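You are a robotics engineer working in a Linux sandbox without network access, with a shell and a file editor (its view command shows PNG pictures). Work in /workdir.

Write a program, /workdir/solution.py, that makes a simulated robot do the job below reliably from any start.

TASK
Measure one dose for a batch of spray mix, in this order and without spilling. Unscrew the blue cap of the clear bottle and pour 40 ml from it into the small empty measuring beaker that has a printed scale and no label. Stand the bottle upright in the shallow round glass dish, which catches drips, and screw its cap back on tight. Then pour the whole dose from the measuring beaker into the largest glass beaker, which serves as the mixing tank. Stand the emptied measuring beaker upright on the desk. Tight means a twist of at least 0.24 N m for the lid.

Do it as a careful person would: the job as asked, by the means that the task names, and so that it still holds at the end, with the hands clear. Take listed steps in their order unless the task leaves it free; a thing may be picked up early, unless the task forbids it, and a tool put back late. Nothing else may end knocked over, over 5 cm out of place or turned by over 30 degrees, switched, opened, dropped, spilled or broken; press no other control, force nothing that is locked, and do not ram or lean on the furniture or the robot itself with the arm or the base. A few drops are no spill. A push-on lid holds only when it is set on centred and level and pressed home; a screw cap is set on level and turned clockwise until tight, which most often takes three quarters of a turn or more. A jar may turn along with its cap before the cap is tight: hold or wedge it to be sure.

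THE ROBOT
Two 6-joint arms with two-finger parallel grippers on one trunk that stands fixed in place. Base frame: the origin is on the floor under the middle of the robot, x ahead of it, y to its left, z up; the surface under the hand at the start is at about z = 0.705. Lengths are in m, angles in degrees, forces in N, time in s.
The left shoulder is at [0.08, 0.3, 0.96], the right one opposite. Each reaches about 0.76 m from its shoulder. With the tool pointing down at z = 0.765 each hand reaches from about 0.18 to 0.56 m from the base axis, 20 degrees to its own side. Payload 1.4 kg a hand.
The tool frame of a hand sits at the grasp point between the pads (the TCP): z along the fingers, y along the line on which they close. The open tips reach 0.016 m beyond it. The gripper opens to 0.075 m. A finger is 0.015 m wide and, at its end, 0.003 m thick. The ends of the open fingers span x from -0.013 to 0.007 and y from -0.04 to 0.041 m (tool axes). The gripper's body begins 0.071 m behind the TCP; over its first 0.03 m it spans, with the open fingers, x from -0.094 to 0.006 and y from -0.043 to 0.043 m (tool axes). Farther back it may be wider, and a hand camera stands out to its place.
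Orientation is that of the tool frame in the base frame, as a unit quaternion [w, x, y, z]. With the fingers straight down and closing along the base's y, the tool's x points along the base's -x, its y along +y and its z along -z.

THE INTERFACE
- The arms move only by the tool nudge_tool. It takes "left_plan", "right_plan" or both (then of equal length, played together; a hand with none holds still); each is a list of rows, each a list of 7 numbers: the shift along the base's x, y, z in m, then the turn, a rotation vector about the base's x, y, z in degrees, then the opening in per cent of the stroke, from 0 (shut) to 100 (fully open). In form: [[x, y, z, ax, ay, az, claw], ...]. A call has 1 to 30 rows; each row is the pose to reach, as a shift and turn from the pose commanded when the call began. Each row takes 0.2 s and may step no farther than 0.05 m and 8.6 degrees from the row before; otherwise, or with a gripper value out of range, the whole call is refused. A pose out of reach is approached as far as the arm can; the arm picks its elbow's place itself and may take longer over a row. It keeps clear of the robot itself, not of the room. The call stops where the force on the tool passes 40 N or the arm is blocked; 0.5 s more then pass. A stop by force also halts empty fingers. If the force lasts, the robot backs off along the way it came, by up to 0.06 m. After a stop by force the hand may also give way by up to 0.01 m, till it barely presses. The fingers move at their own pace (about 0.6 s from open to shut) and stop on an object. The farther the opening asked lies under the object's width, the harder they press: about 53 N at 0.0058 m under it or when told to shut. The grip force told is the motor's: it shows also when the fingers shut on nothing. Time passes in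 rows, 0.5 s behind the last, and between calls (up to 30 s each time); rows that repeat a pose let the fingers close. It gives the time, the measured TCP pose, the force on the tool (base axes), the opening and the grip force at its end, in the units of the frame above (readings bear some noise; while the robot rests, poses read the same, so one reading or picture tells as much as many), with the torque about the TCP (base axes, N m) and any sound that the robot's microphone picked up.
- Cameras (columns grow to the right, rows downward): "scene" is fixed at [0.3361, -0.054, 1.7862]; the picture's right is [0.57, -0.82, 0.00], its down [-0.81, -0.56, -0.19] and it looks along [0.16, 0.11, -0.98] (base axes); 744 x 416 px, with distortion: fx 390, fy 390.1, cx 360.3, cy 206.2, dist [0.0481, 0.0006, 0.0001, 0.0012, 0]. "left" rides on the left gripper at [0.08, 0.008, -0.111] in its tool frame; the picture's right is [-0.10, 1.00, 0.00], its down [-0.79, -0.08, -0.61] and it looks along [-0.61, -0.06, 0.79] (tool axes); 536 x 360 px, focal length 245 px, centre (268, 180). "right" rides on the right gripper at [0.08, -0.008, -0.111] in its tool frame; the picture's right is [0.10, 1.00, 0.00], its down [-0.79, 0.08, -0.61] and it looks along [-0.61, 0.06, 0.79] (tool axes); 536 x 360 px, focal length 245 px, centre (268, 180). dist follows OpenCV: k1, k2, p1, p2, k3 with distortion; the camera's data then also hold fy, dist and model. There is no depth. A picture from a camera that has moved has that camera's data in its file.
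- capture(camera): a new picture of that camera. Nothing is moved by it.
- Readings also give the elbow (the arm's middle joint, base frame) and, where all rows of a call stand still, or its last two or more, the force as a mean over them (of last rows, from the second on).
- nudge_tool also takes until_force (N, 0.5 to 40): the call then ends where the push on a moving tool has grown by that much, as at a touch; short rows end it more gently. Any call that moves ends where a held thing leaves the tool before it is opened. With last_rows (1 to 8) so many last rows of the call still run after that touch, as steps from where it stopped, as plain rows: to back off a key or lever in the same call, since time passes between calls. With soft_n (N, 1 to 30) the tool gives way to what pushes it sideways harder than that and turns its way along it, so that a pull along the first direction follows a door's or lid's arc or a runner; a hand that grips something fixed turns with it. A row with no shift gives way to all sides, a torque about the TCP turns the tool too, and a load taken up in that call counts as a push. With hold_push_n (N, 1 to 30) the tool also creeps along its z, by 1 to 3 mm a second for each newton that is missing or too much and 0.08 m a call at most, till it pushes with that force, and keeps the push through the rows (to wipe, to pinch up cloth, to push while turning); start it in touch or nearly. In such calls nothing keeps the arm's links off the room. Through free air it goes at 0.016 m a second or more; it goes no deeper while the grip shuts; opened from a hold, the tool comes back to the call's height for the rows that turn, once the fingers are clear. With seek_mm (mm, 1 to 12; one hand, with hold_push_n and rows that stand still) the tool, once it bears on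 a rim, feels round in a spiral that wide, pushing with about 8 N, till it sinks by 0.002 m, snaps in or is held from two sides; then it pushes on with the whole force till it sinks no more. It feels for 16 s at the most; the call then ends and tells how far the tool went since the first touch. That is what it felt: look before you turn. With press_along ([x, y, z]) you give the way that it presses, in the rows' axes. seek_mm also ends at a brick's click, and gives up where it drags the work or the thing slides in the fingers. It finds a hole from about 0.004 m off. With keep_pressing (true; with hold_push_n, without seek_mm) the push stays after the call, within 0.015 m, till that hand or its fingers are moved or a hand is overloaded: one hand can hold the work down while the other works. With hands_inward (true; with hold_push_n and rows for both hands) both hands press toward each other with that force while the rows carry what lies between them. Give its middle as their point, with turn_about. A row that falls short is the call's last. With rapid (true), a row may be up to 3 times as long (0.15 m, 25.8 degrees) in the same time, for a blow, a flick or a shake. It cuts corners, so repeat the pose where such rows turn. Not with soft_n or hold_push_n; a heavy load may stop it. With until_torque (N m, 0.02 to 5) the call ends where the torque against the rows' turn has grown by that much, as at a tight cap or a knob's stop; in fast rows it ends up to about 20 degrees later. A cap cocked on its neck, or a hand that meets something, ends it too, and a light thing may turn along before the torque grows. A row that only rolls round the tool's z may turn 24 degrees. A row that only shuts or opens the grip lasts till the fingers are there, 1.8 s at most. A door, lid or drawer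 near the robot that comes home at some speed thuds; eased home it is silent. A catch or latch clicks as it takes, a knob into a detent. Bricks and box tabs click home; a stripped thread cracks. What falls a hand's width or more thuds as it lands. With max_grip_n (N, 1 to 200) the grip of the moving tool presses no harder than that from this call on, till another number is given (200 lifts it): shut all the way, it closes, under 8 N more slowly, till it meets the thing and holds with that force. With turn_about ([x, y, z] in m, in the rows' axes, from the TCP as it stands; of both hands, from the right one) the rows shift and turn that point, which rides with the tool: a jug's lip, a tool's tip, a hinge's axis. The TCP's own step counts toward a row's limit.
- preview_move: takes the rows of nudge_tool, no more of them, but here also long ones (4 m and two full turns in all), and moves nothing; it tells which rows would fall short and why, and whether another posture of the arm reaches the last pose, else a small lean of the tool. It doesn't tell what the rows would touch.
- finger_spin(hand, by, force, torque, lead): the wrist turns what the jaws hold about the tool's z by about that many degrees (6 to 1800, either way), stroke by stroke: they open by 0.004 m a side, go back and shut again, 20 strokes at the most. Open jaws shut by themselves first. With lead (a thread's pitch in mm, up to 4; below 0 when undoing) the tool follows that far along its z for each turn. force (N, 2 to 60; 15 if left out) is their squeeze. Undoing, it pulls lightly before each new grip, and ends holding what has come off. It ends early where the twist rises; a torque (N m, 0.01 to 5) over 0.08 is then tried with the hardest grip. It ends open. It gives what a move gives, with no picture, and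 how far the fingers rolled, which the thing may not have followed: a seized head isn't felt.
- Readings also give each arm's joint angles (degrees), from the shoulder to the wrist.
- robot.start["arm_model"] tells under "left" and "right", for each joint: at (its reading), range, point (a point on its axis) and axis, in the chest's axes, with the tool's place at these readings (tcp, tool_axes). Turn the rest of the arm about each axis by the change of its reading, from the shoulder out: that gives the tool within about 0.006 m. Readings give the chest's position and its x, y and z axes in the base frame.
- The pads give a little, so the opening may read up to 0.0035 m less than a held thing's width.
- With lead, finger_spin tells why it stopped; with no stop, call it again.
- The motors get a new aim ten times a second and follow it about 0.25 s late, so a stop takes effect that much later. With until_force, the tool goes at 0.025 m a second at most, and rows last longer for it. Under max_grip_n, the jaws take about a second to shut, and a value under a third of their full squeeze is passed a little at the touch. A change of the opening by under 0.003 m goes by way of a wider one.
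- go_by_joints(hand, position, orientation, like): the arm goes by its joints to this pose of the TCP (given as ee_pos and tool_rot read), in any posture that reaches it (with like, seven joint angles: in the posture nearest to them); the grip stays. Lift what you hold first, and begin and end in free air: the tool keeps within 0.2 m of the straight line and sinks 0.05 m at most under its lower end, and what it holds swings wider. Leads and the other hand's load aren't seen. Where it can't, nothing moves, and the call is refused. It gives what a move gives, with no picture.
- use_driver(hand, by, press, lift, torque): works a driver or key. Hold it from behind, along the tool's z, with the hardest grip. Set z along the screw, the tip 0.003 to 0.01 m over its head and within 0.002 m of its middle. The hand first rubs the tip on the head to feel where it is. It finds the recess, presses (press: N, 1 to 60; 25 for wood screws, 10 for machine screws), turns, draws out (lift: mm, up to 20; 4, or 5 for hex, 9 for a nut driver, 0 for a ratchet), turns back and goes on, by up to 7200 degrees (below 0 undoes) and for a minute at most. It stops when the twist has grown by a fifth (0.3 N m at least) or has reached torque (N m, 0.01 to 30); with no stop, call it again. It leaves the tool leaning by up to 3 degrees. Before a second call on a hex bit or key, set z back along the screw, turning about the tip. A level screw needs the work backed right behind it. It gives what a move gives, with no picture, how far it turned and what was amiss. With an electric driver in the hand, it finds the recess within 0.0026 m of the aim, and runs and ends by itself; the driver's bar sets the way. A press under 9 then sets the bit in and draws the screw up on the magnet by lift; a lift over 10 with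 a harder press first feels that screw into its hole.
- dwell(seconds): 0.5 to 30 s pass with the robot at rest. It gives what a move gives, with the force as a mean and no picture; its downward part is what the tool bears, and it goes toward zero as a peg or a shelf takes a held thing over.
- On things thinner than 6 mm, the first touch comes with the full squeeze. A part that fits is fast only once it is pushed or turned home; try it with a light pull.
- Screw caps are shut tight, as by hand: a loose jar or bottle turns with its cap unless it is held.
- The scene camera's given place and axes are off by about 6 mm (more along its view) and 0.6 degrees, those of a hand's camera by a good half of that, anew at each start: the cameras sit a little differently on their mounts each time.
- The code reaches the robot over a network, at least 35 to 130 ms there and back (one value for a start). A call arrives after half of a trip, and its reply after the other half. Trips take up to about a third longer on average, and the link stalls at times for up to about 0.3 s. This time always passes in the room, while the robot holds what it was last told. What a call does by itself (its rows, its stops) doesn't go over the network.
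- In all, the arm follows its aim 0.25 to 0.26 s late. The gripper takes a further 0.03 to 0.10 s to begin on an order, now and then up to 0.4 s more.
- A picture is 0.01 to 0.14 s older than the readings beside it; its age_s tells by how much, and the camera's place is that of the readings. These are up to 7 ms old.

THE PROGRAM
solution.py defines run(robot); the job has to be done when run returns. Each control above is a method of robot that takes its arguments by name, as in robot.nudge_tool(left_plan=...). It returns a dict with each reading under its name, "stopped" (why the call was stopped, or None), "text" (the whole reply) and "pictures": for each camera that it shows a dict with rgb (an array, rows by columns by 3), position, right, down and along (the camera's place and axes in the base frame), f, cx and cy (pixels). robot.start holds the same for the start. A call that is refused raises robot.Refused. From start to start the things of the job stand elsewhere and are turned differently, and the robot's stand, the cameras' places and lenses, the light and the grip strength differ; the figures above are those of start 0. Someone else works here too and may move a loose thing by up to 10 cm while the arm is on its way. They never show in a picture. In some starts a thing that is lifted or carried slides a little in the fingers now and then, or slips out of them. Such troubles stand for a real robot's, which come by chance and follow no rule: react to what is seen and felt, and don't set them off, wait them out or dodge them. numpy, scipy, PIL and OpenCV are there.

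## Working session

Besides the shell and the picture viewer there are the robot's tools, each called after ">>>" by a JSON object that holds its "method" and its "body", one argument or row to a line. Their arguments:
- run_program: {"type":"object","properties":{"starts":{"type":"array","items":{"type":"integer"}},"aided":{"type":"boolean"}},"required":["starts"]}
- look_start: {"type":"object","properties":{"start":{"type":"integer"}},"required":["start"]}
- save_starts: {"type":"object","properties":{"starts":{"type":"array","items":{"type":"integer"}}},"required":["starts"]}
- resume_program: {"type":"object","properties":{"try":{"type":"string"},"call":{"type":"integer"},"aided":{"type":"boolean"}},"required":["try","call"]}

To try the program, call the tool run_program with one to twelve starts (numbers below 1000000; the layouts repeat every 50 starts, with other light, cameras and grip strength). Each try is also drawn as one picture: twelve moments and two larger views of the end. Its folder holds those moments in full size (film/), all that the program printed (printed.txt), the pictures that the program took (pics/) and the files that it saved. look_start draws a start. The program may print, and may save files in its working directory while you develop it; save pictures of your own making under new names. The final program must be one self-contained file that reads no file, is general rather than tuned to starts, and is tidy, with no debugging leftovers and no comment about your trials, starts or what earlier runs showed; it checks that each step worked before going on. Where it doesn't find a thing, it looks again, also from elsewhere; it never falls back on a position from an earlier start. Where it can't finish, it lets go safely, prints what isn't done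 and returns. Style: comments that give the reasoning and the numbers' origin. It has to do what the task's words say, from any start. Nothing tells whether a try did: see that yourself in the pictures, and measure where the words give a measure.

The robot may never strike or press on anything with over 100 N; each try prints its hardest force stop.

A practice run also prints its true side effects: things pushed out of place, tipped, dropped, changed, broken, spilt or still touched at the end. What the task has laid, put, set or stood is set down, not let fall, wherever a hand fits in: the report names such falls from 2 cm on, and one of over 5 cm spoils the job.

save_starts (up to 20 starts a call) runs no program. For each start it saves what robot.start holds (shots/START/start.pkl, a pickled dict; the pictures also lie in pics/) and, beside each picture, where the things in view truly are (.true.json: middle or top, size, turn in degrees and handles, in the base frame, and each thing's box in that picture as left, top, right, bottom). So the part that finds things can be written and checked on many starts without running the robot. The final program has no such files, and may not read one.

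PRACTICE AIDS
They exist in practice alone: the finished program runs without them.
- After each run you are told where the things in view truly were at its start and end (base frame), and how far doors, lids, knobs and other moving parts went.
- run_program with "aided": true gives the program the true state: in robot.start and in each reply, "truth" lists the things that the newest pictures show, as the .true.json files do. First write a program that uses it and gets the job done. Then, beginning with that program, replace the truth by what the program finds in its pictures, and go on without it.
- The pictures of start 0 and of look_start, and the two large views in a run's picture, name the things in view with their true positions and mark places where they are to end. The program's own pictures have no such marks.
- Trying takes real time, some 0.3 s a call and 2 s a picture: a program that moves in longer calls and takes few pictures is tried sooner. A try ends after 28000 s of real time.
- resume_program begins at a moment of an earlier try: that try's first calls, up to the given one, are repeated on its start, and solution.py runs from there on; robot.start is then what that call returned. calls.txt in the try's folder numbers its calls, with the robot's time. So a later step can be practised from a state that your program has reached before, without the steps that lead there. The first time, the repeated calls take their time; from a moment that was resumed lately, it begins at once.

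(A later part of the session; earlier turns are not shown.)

```bash
cd /workdir; cat runs/030_start294/log.txt | cut -c1-220 | head -150
```

```text
1 t3 survey L10 d(-206,97,44) r(-0,-0,35) c100 ->(194,401,930) F(3,0,1) M(4,1,6) o75.0 R10 d(-208,-97,45) r(0,0,-35) c100 ->(192,-401,930) F(4,-1,1) M(-8,-1,-11) o75.0  |B(671,-349,771) t0 y-46 |b(615,-120,741) t0 y-45 |
2 t3 survey PIC left
3 t3 survey PIC right
4 t3 survey>scene PIC scene
    survey {'bottle': '(674,-364)', 'dish': '(756,-197)', 'tank': '(404,-31)', 'beaker': '(616,-141)'} front 0.182 back 0.486 cams (83.7,10.2,-117.2) (81.6,-7.0,-111.8)
5 t3 fetch_beaker>take_beaker>glance>scene PIC scene
6 t37 fetch_beaker>take_beaker>approach>travel R13 d(369,244,-119) r(-9,-56,47) c100 ->(555,-157,812) F(-4,-1,2) M(2,6,-1) o75.0  |L(671,-349,833) t0 y-46
7 t38 fetch_beaker>take_beaker>approach>wait R3 d(0,0,0) r(0,0,0) c100 ->(555,-157,812) F(-4,-1,1) M(-4,4,2) o75.0 
8 t38 fetch_beaker>take_beaker>approach PIC right
    find beaker near(616,-141,705) r0.03 -> 0.51 (616.5,-117.3,713.0) axis(-2,1)
9 t41 fetch_beaker>take_beaker>settle R6 d(46,38,-25) r(-1,-2,-0) c100 ->(604,-119,791) F(-5,-2,2) M(8,-6,7) o75.0 
10 t41 fetch_beaker>take_beaker>settle R1 d(-3,0,-4) r(-0,1,-0) c100 ->(603,-118,788) F(-4,-2,2) M(-1,-4,6) o75.0 
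11 t41 fetch_beaker>take_beaker PIC right
    find beaker near(613,-115,711) r0.01 -> 0.52 (612.6,-114.1,711.6) axis(1,-1)
12 t44 fetch_beaker>take_beaker>settle R4 d(15,4,-31) r(0,0,-0) c100 ->(615,-114,755) F(-6,-3,3) M(-2,5,5) o75.0 
13 t44 fetch_beaker>take_beaker>settle R1 d(2,-1,2) r(0,-1,-0) c100 ->(616,-114,756) F(-4,-1,2) M(-9,5,-1) o75.0 
14 t46 fetch_beaker>take_beaker>shut_on R1 d(0,0,0) r(0,0,0) c0 ->(618,-115,758) F(-5,-1,1) M(4,-9,-10) o53.0 max_grip_n=30
15 t47 fetch_beaker>stand_beaker>carry>lift>settle R4 d(0,0,35) r(0,0,0) c0 ->(614,-116,778) F(-2,1,-1) M(-9,-8,-3) o53.0  |b(610,-121,761) t1 y-45
16 t48 fetch_beaker>stand_beaker>carry>lift>settle R2 d(4,1,15) r(0,-1,0) c0 ->(615,-114,789) F(3,1,-3) M(-1,-5,-3) o53.0  |b(612,-120,771) t1 y-45
17 t54 fetch_beaker>stand_beaker>carry>travel R25 d(-336,324,-3) r(1,-1,71) c0 ->(286,204,800) F(-1,-3,1) M(-13,8,-8) o53.0  |b(293,190,781) t1 y24
18 t55 fetch_beaker>stand_beaker>carry>settle R1 d(-7,5,-14) r(-1,-0,1) c0 ->(279,210,786) F(-0,-2,-1) M(-3,6,3) o53.0  |b(286,196,766) t1 y25
19 t57 fetch_beaker>stand_beaker>put_down>lower_to_touch>settle R4 d(0,0,-25) r(0,0,0) c0 ->(278,211,762) F(-2,-4,2) M(0,10,1) o53.0  |b(285,196,742) t1 y26
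20 t58 fetch_beaker>stand_beaker>put_down>lower_to_touch R1 d(1,-0,-6) r(0,0,-0) c0 ->(280,214,761) F(-2,-4,4) M(-10,4,-3) o53.0  |b(287,200,741) t0 y26
21 t58 fetch_beaker>stand_beaker>put_down>lower_to_touch R1 d(-1,-4,-6) r(-0,0,-0) c0 ->(282,216,761) F(0,-0,4) M(-21,4,0) o53.0  |b(289,203,742) t1 y26
22 t59 fetch_beaker>stand_beaker>put_down>lower_to_touch R1 d(-3,-6,-6) r(-1,1,-0) c0 ->(281,216,761) F(2,3,2) M(-26,7,-1) o53.0 
23 t60 fetch_beaker>stand_beaker>put_down>lower_to_touch R1 d(-2,-6,-6) r(-1,1,-0) c0 ->(283,215,761) F(-1,1,0) M(-7,-7,-7) o53.0 
24 t61 fetch_beaker>stand_beaker>put_down>lower_to_touch>shift R2 d(0,0,19) r(0,0,0) c0 ->(278,207,762) F(1,4,-4) M(12,-5,1) o53.0  |b(284,194,741) t1 y26
25 t62 fetch_beaker>stand_beaker>let_go>relax R1 d(3,7,8) r(2,-1,0) c0 ->(279,207,761) F(-1,-1,-0) M(9,-2,-5) o53.0 
26 t63 fetch_beaker>stand_beaker>let_go>open R1 d(0,0,0) r(0,0,0) c100 ->(278,207,761) F(0,1,-1) M(8,-2,-1) o75.2 
27 t64 fetch_beaker>stand_beaker>let_go>withdraw>settle R4 d(0,0,25) r(0,0,0) c100 ->(278,207,785) F(1,2,-3) M(9,-5,2) o75.2 
28 t65 fetch_beaker>stand_beaker>let_go>withdraw>settle R2 d(-1,-20,52) r(0,-0,0) c100 ->(277,190,841) F(2,4,-3) M(7,-6,-9) o75.2 
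29 t67 fetch_beaker>stand_beaker>settle R4 d(-3,-44,-19) r(0,-1,0) c100 ->(271,143,818) F(1,5,-2) M(-10,5,-7) o75.2 
30 t67 fetch_beaker>stand_beaker PIC right
    find beaker near(277,203,715) r0.03 -> 0.51 (279.0,200.7,715.0) axis(-0,-1)
31 t72 fetch_beaker>stand_beaker>travel R20 d(-81,-543,112) r(-29,58,-111) c100 ->(192,-396,935) F(1,1,-1) M(2,-1,1) o75.2 
    __init__ q0.48
    volume None 
32 t72 fetch_beaker>glance>scene PIC scene
33 t72 fetch_dish>look_again>glance>scene PIC scene
34 t78 fetch_dish>travel R16 d(551,198,-145) r(28,-43,-45) c100 ->(743,-205,798) F(-16,-2,3) M(0,-9,9) o75.2 
35 t81 fetch_dish>open R1 d(0,0,0) r(0,0,0) c0 ->(745,-204,799) F(-4,-1,1) M(-4,1,0) o0.1 
36 t83 fetch_dish>settle R4 d(-2,6,-50) r(-1,0,0) c0 ->(742,-197,745) F(-11,-1,3) M(-1,4,4) o0.1 
37 t84 fetch_dish>settle R1 d(2,-1,4) r(-0,-1,0) c0 ->(743,-198,747) F(-3,0,-1) M(1,5,3) o0.1 
38 t85 fetch_dish>lower_to_touch>settle R2 d(0,0,-18) r(0,0,0) c0 ->(742,-198,733) F(-9,-0,4) M(4,6,2) o0.1 
39 t86 fetch_dish>lower_to_touch>settle R1 d(1,-0,-3) r(-0,0,0) c0 ->(746,-198,731) F(-6,-1,2) M(6,-1,4) o0.1 
40 t86 fetch_dish>lower_to_touch R1 d(-2,0,-6) r(-0,1,0) c0 ->(745,-198,729) F(-14,-2,6) M(4,-3,-1) o0.1 
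41 t87 fetch_dish>lower_to_touch R1 d(-2,-0,-6) r(0,0,0) c0 ->(748,-197,729) F(5,-0,0) M(-2,14,-3) o0.1 
42 t88 fetch_dish>lower_to_touch R1 d(-5,-1,-6) r(0,1,-0) c0 ->(749,-197,729) F(8,1,1) M(-14,10,-3) o0.1  |D(755,-178,712) t0 y-24
43 t89 fetch_dish>lower_to_touch R1 d(-6,-1,-6) r(-0,2,-0) c0 ->(749,-197,729) F(12,1,-2) M(-8,11,5) o0.1 
44 t90 fetch_dish>lower_to_touch>shift R2 d(0,0,18) r(0,0,0) c0 ->(741,-198,730) F(12,0,-4) M(-6,-9,3) o0.1  |D(746,-179,712) t0 y-24
45 t95 fetch_dish R23 d(-156,-23,-12) r(0,0,0) c0 ->(593,-219,727) F(4,1,-2) M(-2,-2,-4) o0.1  |D(601,-196,712) t0 y-25
46 t97 fetch_dish>lift>settle R6 d(0,0,70) r(0,0,0) c0 ->(573,-221,771) F(2,1,-4) M(1,-4,-5) o0.1  |D(589,-197,712) t0 y-27
47 t98 fetch_dish>lift>settle R4 d(20,2,26) r(1,-5,-0) c0 ->(588,-220,791) F(-3,-0,-1) M(4,5,-3) o0.1 
48 t100 fetch_dish>open R1 d(0,0,0) r(0,0,0) c100 ->(588,-220,792) F(0,0,-2) M(0,7,2) o75.2 
49 t103 fetch_dish>clear_view>travel R13 d(-398,-180,138) r(-27,44,44) c100 ->(198,-399,939) F(2,-1,1) M(-4,-3,-2) o75.2 
50 t103 fetch_dish>scene PIC scene
51 t106 fetch_bottle>take_far_bottle>approach>travel R11 d(391,43,-124) r(-21,-59,25) c100 ->(584,-358,817) F(-3,-1,2) M(3,12,2) o75.2 
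52 t107 fetch_bottle>take_far_bottle>approach>wait R3 d(0,0,0) r(0,0,0) c100 ->(584,-357,817) F(-4,-1,2) M(-4,7,5) o75.2 
53 t107 fetch_bottle>take_far_bottle>approach PIC right
    fit_cap near(673.5,-364.5,833.0) -> (675.3,-346.8,842.4)
54 t109 fetch_bottle>take_far_bottle>grip_bottle>settle R4 d(37,16,-7) r(0,-1,0) c100 ->(623,-343,814) F(-5,-1,2) M(-1,-1,4) o75.2 
55 t110 fetch_bottle>take_far_bottle>grip_bottle>settle R1 d(-2,2,-4) r(0,1,-0) c100 ->(621,-340,809) F(-3,-0,2) M(-7,-3,2) o75.2 
56 t110 fetch_bottle>take_far_bottle>grip_bottle PIC right
    fit_cap near(675.3,-346.8,842.4) -> (673.8,-346.7,841.4)
57 t111 fetch_bottle>take_far_bottle>grip_bottle>settle R2 d(22,-3,-12) r(-0,-0,0) c100 ->(643,-342,798) F(-7,-0,3) M(-2,-9,1) o75.2 
58 t112 fetch_bottle>take_far_bottle>grip_bottle>settle R1 d(0,-2,-2) r(-0,0,0) c100 ->(643,-343,795) F(-7,1,2) M(2,-8,-7) o75.2 
59 t112 fetch_bottle>take_far_bottle>grip_bottle PIC right
    fit_cap near(673.8,-346.7,841.4) -> (676.1,-349.4,842.8)
60 t113 fetch_bottle>take_far_bottle>grip_bottle>settle R2 d(36,-7,-14) r(-0,-0,-0) c100 ->(679,-348,783) F(-8,2,4) M(1,-8,-8) o75.2 
61 t114 fetch_bottle>take_far_bottle>grip_bottle>shut_on R1 d(0,0,0) r(0,0,0) c0 ->(679,-350,783) F(-6,0,1) M(4,-13,-4) o63.2 
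62 t116 fetch_bottle>lift>settle R4 d(0,0,35) r(0,0,0) c0 ->(670,-348,786) F(5,-0,-5) M(5,-16,1) o63.2  |B(660,-347,773) t4 y-46 |L(665,-348,835) t4 y-46
63 t117 fetch_bottle>lift>settle R4 d(9,-1,33) r(-0,-4,-0) c0 ->(672,-348,804) F(1,0,-5) M(2,-14,-3) o63.2  |B(663,-348,790) t3 y-46 |L(666,-348,852) t3 y-46
64 t120 fetch_bottle>set_aside>carry>travel R13 d(-172,191,5) r(2,-2,92) c0 ->(512,-167,837) F(-2,0,-2) M(-5,4,-2) o63.2  |B(513,-178,831) t6 y43 |L(515,-184,892) t6 y43
65 t121 fetch_bottle>set_aside>carry>settle R2 d(-12,10,-29) r(-3,-1,1) c0 ->(501,-155,814) F(3,-2,-1) M(5,11,3) o63.2  |B(502,-167,808) t3 y46 |L(503,-170,870) t3 y46
66 t122 fetch_bottle>set_aside>carry>settle R1 d(-1,-2,-5) r(-1,0,-1) c0 ->(500,-156,808) F(1,-2,-1) M(6,3,3) o63.2  |B(500,-168,802) t2 y45 |L(501,-171,864) t2 y45
67 t124 fetch_bottle>set_aside>put_down>lower_to_touch>settle R4 d(0,0,-24) r(0,0,0) c0 ->(501,-156,785) F(-0,-1,-1) M(6,6,3) o63.2  |B(501,-168,779) t2 y45 |L(502,-171,841) t2 y45
68 t124 fetch_bottle>set_aside>put_down>lower_to_touch R1 d(-1,0,-6) r(-0,0,-0) c0 ->(500,-156,780) F(0,-1,-2) M(10,2,0) o63.2  |B(500,-168,774) t2 y45 |L(501,-171,836) t2 y45
69 t125 fetch_bottle>set_aside>put_down>lower_to_touch R1 d(-0,0,-6) r(-0,0,-0) c0 ->(500,-156,778) F(2,-2,1) M(-24,9,-3) o63.2  |B(501,-168,772) t2 y45 |L(502,-170,834) t2 y45
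70 t126 fetch_bottle>set_aside>put_down>lower_to_touch R1 d(-1,0,-6) r(-0,0,0) c0 ->(500,-156,777) F(-2,-1,4) M(-26,6,-4) o63.2 
71 t127 fetch_bottle>set_aside>put_down>lower_to_touch>shift R1 d(0,0,6) r(0,0,0) c0 ->(500,-156,778) F(-4,1,1) M(-10,-2,-1) o63.2 
72 t128 fetch_bottle>set_aside>let_go>relax R1 d(-1,-4,4) r(-1,0,-0) c0 ->(500,-157,778) F(3,-0,-2) M(-4,4,-1) o63.2 
73 t129 fetch_bottle>set_aside>let_go>open R1 d(0,0,0) r(0,0,0) c100 ->(500,-156,778) F(4,-1,-1) M(1,-4,0) o75.2  |B(500,-166,771) t0 y45 |L(500,-166,833) t0 y45
74 t130 fetch_bottle>set_aside>let_go>withdraw>settle R4 d(0,0,25) r(0,0,0) c100 ->(497,-156,798) F(-4,1,-2) M(3,-8,0) o75.2 
75 t132 fetch_bottle>set_aside>let_go>withdraw>settle R5 d(2,-20,99) r(-0,-1,0) c100 ->(500,-175,897) F(-3,2,-2) M(-8,-2,-4) o75.2 
76 t137 uncap>take_bottle>approach>travel R24 d(-0,19,13) r(11,155,-90) c100 ->(502,-155,922) F(4,-1,0) M(-6,-5,5) o75.2 
77 t138 uncap>take_bottle>approach>settle R1 d(-2,-1,-13) r(0,1,-2) c100 ->(499,-156,907) F(2,-1,-0) M(-1,2,5) o75.2 
78 t139 uncap>take_bottle>approach>wait R3 d(0,0,0) r(0,0,0) c100 ->(499,-156,907) F(1,1,1) M(-2,3,2) o75.2 
79 t139 uncap>take_bottle>approach PIC right
    fit_cap near(499.9,-158.7,837.3) -> (500.6,-163.3,826.0)
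    bottle_axis (-2,1)
80 t141 uncap>take_bottle>grip_bottle>settle R6 d(-2,-2,-74) r(-1,-3,0) c100 ->(500,-157,839) F(1,1,2) M(6,9,-4) o75.2 
81 t142 uncap>take_bottle>grip_bottle>settle R1 d(-3,-1,-6) r(-1,0,0) c100 ->(496,-159,831) F(-2,2,1) M(12,2,-5) o75.2 
82 t142 uncap>take_bottle>grip_bottle PIC right
    fit_cap near(497.0,-161.7,825.9) -> (497.9,-163.9,830.5)
83 t143 uncap>take_bottle>grip_bottle>settle R2 d(2,-2,-24) r(0,0,0) c100 ->(494,-162,806) F(-3,1,2) M(4,8,-2) o75.2 
84 t144 uncap>take_bottle>grip_bottle>settle R1 d(4,1,2) r(0,-1,0) c100 ->(500,-162,807) F(-4,1,1) M(-1,0,-3) o75.2 
85 t144 uncap>take_bottle>grip_bottle PIC right
    fit_cap near(497.9,-163.9,830.5) -> (497.6,-164.4,831.5)
86 t146 uncap>take_bottle>grip_bottle>settle R4 d(-2,0,-37) r(0,0,-0) c100 ->(500,-161,771) F(-3,0,4) M(-7,1,5) o75.2 
87 t147 uncap>take_bottle>grip_bottle>settle R1 d(-2,-0,-2) r(0,1,0) c100 ->(496,-162,767) F(-4,2,2) M(-4,-1,-4) o75.2 
88 t147 uncap>take_bottle>grip_bottle PIC right
    fit_cap near(497.6,-164.4,831.5) -> (497.7,-165.1,832.4)
89 t148 uncap>take_bottle>grip_bottle>settle R1 d(2,-0,4) r(0,-1,0) c100 ->(498,-162,768) F(2,1,1) M(-6,9,-4) o75.2 
90 t149 uncap>take_bottle>grip_bottle>shut_on R1 d(0,0,0) r(0,0,0) c0 ->(498,-162,768) F(-2,0,1) M(-10,6,-6) o64.1 
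91 t149 uncap>take_bottle>check_bottle_in_hand PIC right
    fit_cap near(496.9,-165.0,832.4) -> (498.2,-165.2,832.4)
    plan_station (520,-40) 97 -88
92 t151 uncap>carry>lift>settle R4 d(0,0,35) r(0,0,0) c0 ->(493,-164,786) F(2,-0,-6) M(13,-5,-1) o64.1  |B(496,-167,788) t2 y45 |L(497,-166,850) t2 y45
93 t152 uncap>carry>lift>settle R2 d(5,1,17) r(1,-2,-0) c0 ->(496,-164,799) F(2,-0,-6) M(4,-1,1) o64.1  |B(499,-167,801) t1 y45 |L(500,-166,863) t1 y45
94 t154 uncap>carry>travel R8 d(23,126,5) r(1,-0,11) c0 ->(524,-41,809) F(-3,-1,-1) M(-8,-3,-6) o64.1  |B(529,-49,810) t1 y55 |L(529,-48,872) t1 y55
95 t155 uncap>carry>settle R1 d(-5,4,-6) r(1,1,1) c0 ->(520,-37,806) F(-8,-2,1) M(-15,-8,-5) o64.1  |B(525,-44,808) t1 y56 |L(524,-44,870) t1 y56
96 t156 uncap>put_down>lower_to_touch>settle R4 d(0,0,-28) r(0,0,0) c0 ->(517,-37,777) F(2,0,-4) M(-4,12,-5) o64.1  |B(522,-45,778) t1 y56 |L(523,-44,840) t1 y56
97 t157 uncap>put_down>lower_to_touch R1 d(2,0,-6) r(-0,-0,-0) c0 ->(522,-36,771) F(4,-0,-3) M(1,5,-1) o64.1  |B(527,-44,772) t1 y56 |L(526,-43,834) t1 y56
98 t158 uncap>put_down>lower_to_touch R1 d(-2,-1,-6) r(-0,1,-0) c0 ->(519,-36,770) F(-9,-0,0) M(0,-3,0) o64.1  |B(525,-44,772) t0 y57 |L(524,-44,834) t0 y57
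99 t159 uncap>put_down>lower_to_touch R1 d(0,-1,-6) r(-0,-0,-0) c0 ->(521,-36,770) F(-1,-0,0) M(-25,9,-5) o64.1  |L(526,-43,834) t0 y56
100 t160 uncap>put_down>lower_to_touch>shift R1 d(0,0,6) r(0,0,0) c0 ->(521,-36,770) F(5,-0,-2) M(-22,0,1) o64.1 
101 t160 uncap>straighten_bottle>relax R1 d(-0,-2,-5) r(-2,1,-0) c0 ->(520,-36,770) F(2,0,-2) M(7,0,3) o64.1 
102 t162 uncap>straighten_bottle>open R1 d(0,0,0) r(0,0,0) c100 ->(520,-36,770) F(5,-0,-3) M(2,-8,-3) o74.9 
103 t162 uncap>straighten_bottle>grip_bottle>settle R1 d(1,1,3) r(-0,-0,0) c100 ->(520,-36,770) F(4,-1,-3) M(2,-3,2) o74.9 
104 t163 uncap>straighten_bottle>grip_bottle>settle R1 d(2,1,3) r(-0,-0,0) c100 ->(520,-36,774) F(-0,0,-2) M(5,5,2) o74.9 
105 t163 uncap>straighten_bottle>grip_bottle PIC right
    fit_cap near(522.1,-37.8,834.8) -> (521.4,-38.3,834.1)
106 t165 uncap>straighten_bottle>grip_bottle>shut_on R1 d(0,0,0) r(0,0,0) c0 ->(520,-36,774) F(-1,0,1) M(9,1,-5) o63.9 
107 t165 uncap>straighten_bottle>check_bottle_in_hand PIC right
    fit_cap near(519.8,-38.5,834.1) -> (521.3,-38.6,834.0)
108 t169 uncap>reach_for_cap>travel L18 d(328,-403,-56) r(-25,-49,-116) c100 ->(518,-1,878) F(-13,5,-1) M(-1,-4,-2) o75.0 
109 t170 uncap>reach_for_cap>settle L1 d(2,-2,-5) r(-0,-0,-0) c100 ->(522,-3,873) F(3,0,0) M(8,8,2) o75.0 
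110 t171 uncap>reach_for_cap>wait L2 d(0,0,0) r(0,0,0) c100 ->(522,-3,873) F(-3,0,2) M(10,0,3) o75.0 
111 t171 uncap>reach_for_cap>grip_cap PIC left
    cap_from_side near(521.3,-38.6,834.0) -> (524.5,-42.7,833.6)
112 t173 uncap>reach_for_cap>grip_cap>settle L4 d(2,-39,-35) r(-0,0,-0) c100 ->(522,-43,838) F(-10,5,1) M(-2,1,-5) o75.0 
113 t174 uncap>reach_for_cap>grip_cap>settle L1 d(3,0,-1) r(1,-0,1) c100 ->(526,-44,837) F(-12,6,-0) M(-9,-3,0) o75.0 
114 t174 uncap>reach_for_cap>grip_cap PIC left
    cap_from_side near(524.5,-42.7,833.6) -> (524.3,-46.8,832.6)
115 t175 uncap>reach_for_cap>grip_cap>settle L1 d(-2,-3,-1) r(0,0,-0) c100 ->(524,-47,837) F(-7,4,-1) M(-5,-5,-4) o75.0 
116 t175 uncap>reach_for_cap>grip_cap PIC left
    cap_from_side near(524.3,-46.8,832.6) -> (524.5,-45.7,833.3)
117 t176 uncap>reach_for_cap>grip_cap>shut_on L1 d(0,0,0) r(0,0,0) c0 ->(525,-48,838) F(7,-3,2) M(17,6,-17) o32.4 
118 t178 uncap>unscrew>twist L7 d(0,0,0) r(0,0,50) c0 ->(527,-48,839) F(3,-0,3) M(6,-5,-23) o32.4  |L(526,-44,834) t0 y104
119 t179 uncap>unscrew>regrip_cap>open L1 d(0,0,0) r(0,0,0) c72 ->(532,-42,838) F(1,1,1) M(-9,-7,-3) o54.5  |B(527,-47,772) t0 y56 |L(527,-47,834) t0 y105
120 t180 uncap>unscrew>regrip_cap>twist L3 d(-4,-6,1) r(-0,0,-21) c72 ->(519,-53,839) F(-7,4,0) M(2,-5,12) o54.5 
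121 t182 uncap>unscrew>regrip_cap>twist L4 d(8,5,0) r(-0,-0,-30) c72 ->(528,-48,838) F(-12,5,0) M(5,-8,6) o54.5 
122 t182 uncap>unscrew>regrip_cap>grip_cap PIC left
    cap_from_side near(525.9,-46.2,834.3) -> (527.9,-47.9,833.5)
123 t184 uncap>unscrew>regrip_cap>grip_cap>shut_on L1 d(0,0,0) r(0,0,0) c0 ->(528,-48,838) F(-2,0,2) M(9,-10,8) o32.6 
124 t186 uncap>unscrew>twist L7 d(-3,1,0) r(0,-0,50) c0 ->(528,-49,839) F(4,-3,2) M(25,20,-12) o32.6  |L(527,-46,835) t1 y153
125 t187 uncap>unscrew>regrip_cap>open L1 d(0,0,0) r(0,0,0) c72 ->(533,-44,839) F(1,1,0) M(-13,-1,-1) o54.3 
126 t188 uncap>unscrew>regrip_cap>twist L3 d(-4,-5,0) r(0,0,-20) c72 ->(521,-53,838) F(-8,6,-0) M(-1,-8,10) o54.6 
127 t190 uncap>unscrew>regrip_cap>twist L4 d(7,4,1) r(0,0,-30) c72 ->(529,-49,840) F(-15,5,1) M(8,-11,8) o54.6 
128 t190 uncap>unscrew>regrip_cap>grip_cap PIC left
```

```bash
cd /workdir; grep -n '|T(' runs/030_start294/log.txt | cut -c1-260 | head -20; echo; tail -40 runs/030_start294/log.txt | cut -c1-240; cat runs/030_start294/printed.txt | tail -10
```

```text
1:1 t3 survey L10 d(-206,97,44) r(-0,-0,35) c100 ->(194,401,930) F(3,0,1) M(4,1,6) o75.0 R10 d(-208,-97,45) r(0,0,-35) c100 ->(192,-401,930) F(4,-1,1) M(-8,-1,-11) o75.0  |B(671,-349,771) t0 y-46 |b(615,-120,741) t0 y-45 |D(753,-179,712) t0 y-25 |T(406,-10,768
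215:177 t249 pour_dose>travel R18 d(-162,214,7) r(1,1,32) c0 ->(362,192,863) F(-6,-2,1) M(-1,1,4) o64.0  |B(367,186,858) t5 y89 |T(394,18,780) t39 y7
216:178 t249 pour_dose>check_bottle_in_hand PIC right |B(368,182,844) t4 y89 |T(391,10,778) t47 y5
218:179 t251 pour_dose>meter>aim>tip_to R9 d(4,-12,-44) r(-9,-34,-0) c0 ->(361,166,781) F(6,6,-5) M(7,17,4) o64.0  |B(367,157,775) t32 y88 |T(379,-5,753) t87 y-18
220:180 t252 pour_dose>meter>aim>settle R2 d(2,9,38) r(-1,-2,-2) c0 ->(364,167,800) F(0,0,-6) M(20,4,5) o64.0  |B(372,157,794) t36 y87 |T(380,-10,755) t84 y-17
221:181 t253 pour_dose>meter>aim>settle R1 d(-1,8,18) r(3,0,-0) c0 ->(366,176,824) F(2,1,-5) M(7,-6,3) o64.0  |B(374,165,818) t36 y86 |T(380,-5,750) t90 y-13

598 t866 empty_beaker>approach>wait L3 d(0,0,0) r(0,0,0) c0 ->(389,78,912) F(-4,2,-2) M(-1,-3,1) o49.9 
599 t866 empty_beaker>approach PIC left
    find tank near(380,-25,705) r0.03 -> 0.14 (345.5,-69.0,683.8) axis(8,-5)
    find tank near(380,-25,705) r0.13 -> 0.16 (403.5,-173.1,684.3) axis(2,-2)
600 t871 empty_beaker>approach>look_again>clear_view>travel L16 d(9,359,-12) r(-2,-29,51) c0 ->(397,433,901) F(-3,-2,1) M(2,5,-1) o49.9  |b(388,431,917) t22 y129
601 t871 empty_beaker>approach>look_again>glance>scene PIC scene
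602 t876 empty_beaker>approach>travel L18 d(-128,-396,28) r(-12,25,8) c0 ->(272,41,929) F(-2,5,-2) M(4,-6,-4) o49.9  |b(269,40,943) t7 y139
603 t877 empty_beaker>approach>wait L3 d(0,0,0) r(0,0,0) c0 ->(272,41,929) F(-0,3,-2) M(0,-4,-2) o49.9 
604 t877 empty_beaker>approach PIC left
    find tank near(380,-25,705) r0.03 -> 0.16 (358.2,-10.7,704.2) axis(1,-1)
    find tank near(380,-25,705) r0.13 -> 0.24 (569.1,-113.4,772.3) axis(-9,11)
605 t883 empty_beaker>approach>look_again>clear_view>travel L18 d(126,396,-29) r(12,-24,-8) c0 ->(387,430,894) F(-3,-2,-1) M(1,5,8) o49.9  |b(379,428,910) t20 y129
606 t883 empty_beaker>approach>look_again>glance>scene PIC scene
607 t890 empty_beaker>approach>travel L29 d(-43,-562,-20) r(-5,25,-22) c0 ->(355,-124,881) F(-6,12,-3) M(-4,-6,1) o49.9  |b(354,-123,894) t5 y108
608 t891 empty_beaker>approach>settle L1 d(-11,-8,-8) r(0,2,0) c0 ->(344,-132,874) F(-6,11,-3) M(-1,-5,-2) o49.9  |b(343,-130,886) t8 y108
609 t892 empty_beaker>approach>wait L3 d(0,0,0) r(0,0,0) c0 ->(344,-132,874) F(-3,6,-2) M(-3,-5,-4) o49.9 
610 t892 empty_beaker>approach PIC left
    find tank near(380,-25,705) r0.03 -> 0.15 (393.2,-27.8,727.8) axis(-4,-6)
    find tank near(380,-25,705) r0.13 -> 0.22 (572.1,112.3,759.4) axis(-11,-7)
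611 t899 empty_beaker>approach>look_again>clear_view>travel L25 d(54,569,26) r(5,-28,22) c0 ->(389,430,892) F(-3,-2,-2) M(-1,3,9) o49.9  |b(380,428,908) t20 y129
612 t899 empty_beaker>approach>look_again>glance>scene PIC scene
    TROUBLE While trying to pour the dose into the tank: the left hand's camera does not find the tank
613 t900 draw_back>open R1 d(0,0,0) r(0,0,0) c100 ->(189,-401,939) F(-0,-1,-0) M(-2,0,-2) o75.2 
614 t904 give_up>set_aside>carry>travel L13 d(15,-251,-106) r(0,-2,-42) c0 ->(411,184,793) F(2,0,3) M(2,10,-2) o49.9  |b(403,189,809) t23 y88
615 t905 give_up>set_aside>carry>settle L1 d(-7,-5,-7) r(1,1,-0) c0 ->(404,179,785) F(0,0,2) M(4,10,-5) o49.9  |b(396,183,802) t22 y87
616 t906 give_up>set_aside>put_down>lower_to_touch>settle L4 d(0,0,-25) r(0,0,0) c0 ->(401,180,758) F(-3,1,5) M(5,9,-2) o49.9  |b(393,184,775) t22 y87
617 t907 give_up>set_aside>put_down>lower_to_touch>settle L1 d(3,-1,2) r(-0,-0,-0) c0 ->(403,179,760) F(-1,0,-1) M(-4,-3,-4) o49.9  |b(395,183,776) t22 y87
618 t908 give_up>set_aside>put_down>lower_to_touch L1 d(1,-0,-6) r(0,0,0) c0 ->(403,179,756) F(-0,1,2) M(0,13,0) o49.9  |b(395,183,772) t22 y87
619 t908 give_up>set_aside>put_down>lower_to_touch L1 d(0,-0,-6) r(-0,-0,0) c0 ->(402,179,749) F(-1,3,6) M(-1,11,-9) o49.9  |b(394,183,765) t22 y87
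620 t909 give_up>set_aside>put_down>lower_to_touch L1 d(2,-0,-6) r(-0,-0,0) c0 ->(405,178,743) F(-1,2,-3) M(-9,-4,-6) o49.9  |b(397,182,759) t23 y86
621 t910 give_up>set_aside>put_down>lower_to_touch L1 d(-2,1,-6) r(0,1,0) c0 ->(404,178,738) F(-1,0,2) M(-4,4,-2) o49.9  |b(396,183,754) t22 y87
622 t911 give_up>set_aside>put_down>lower_to_touch L1 d(0,0,-6) r(-0,-0,0) c0 ->(402,179,731) F(-1,-0,3) M(-1,7,0) o49.9  |b(395,183,747) t22 y87
623 t912 give_up>set_aside>put_down>lower_to_touch L1 d(1,0,-6) r(-0,-0,0) c0 ->(410,177,731) F(-1,1,5) M(5,14,-8) o49.9  |b(402,181,748) t24 y86
624 t913 give_up>set_aside>put_down>lower_to_touch L1 d(-6,2,-6) r(1,2,-0) c0 ->(410,177,731) F(-1,-0,5) M(6,16,-4) o49.9 
625 t913 give_up>set_aside>put_down>lower_to_touch>shift L1 d(0,0,8) r(0,0,0) c0 ->(408,178,732) F(0,-0,-7) M(-4,-8,5) o49.9  |b(400,182,748) t23 y87
626 t914 give_up>set_aside>let_go>relax L1 d(1,-2,4) r(-0,-1,-1) c0 ->(404,178,731) F(1,0,-1) M(2,4,-1) o49.9  |b(396,183,747) t22 y87
627 t915 give_up>set_aside>let_go>open L1 d(0,0,0) r(0,0,0) c100 ->(404,178,731) F(-0,2,-4) M(-3,-4,2) o75.1  |b(410,176,741) t0 y88
628 t917 give_up>set_aside>let_go>withdraw>settle L4 d(0,0,25) r(0,0,0) c100 ->(407,178,758) F(2,-0,-4) M(-3,-6,4) o75.1 
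629 t918 give_up>set_aside>let_go>withdraw>settle L2 d(-22,8,50) r(0,1,-0) c100 ->(385,184,809) F(4,-0,-5) M(-5,-12,4) o75.1 
    SAID Not done: pour the dose into the tank; stand the measuring beaker on the desk.
The measuring beaker holds 38.9 ml.
While trying to pour the dose into the tank: the left hand's camera does not find the tank
While trying to pour the dose into the tank: the left hand's camera does not find the tank
While trying to pour the dose into the tank: the left hand's camera does not find the tank
While trying to pour the dose into the tank: the left hand's camera does not find the tank
While trying to pour the dose into the tank: the left hand's camera does not find the tank
Not done: pour the dose into the tank; stand the measuring beaker on the desk.
```

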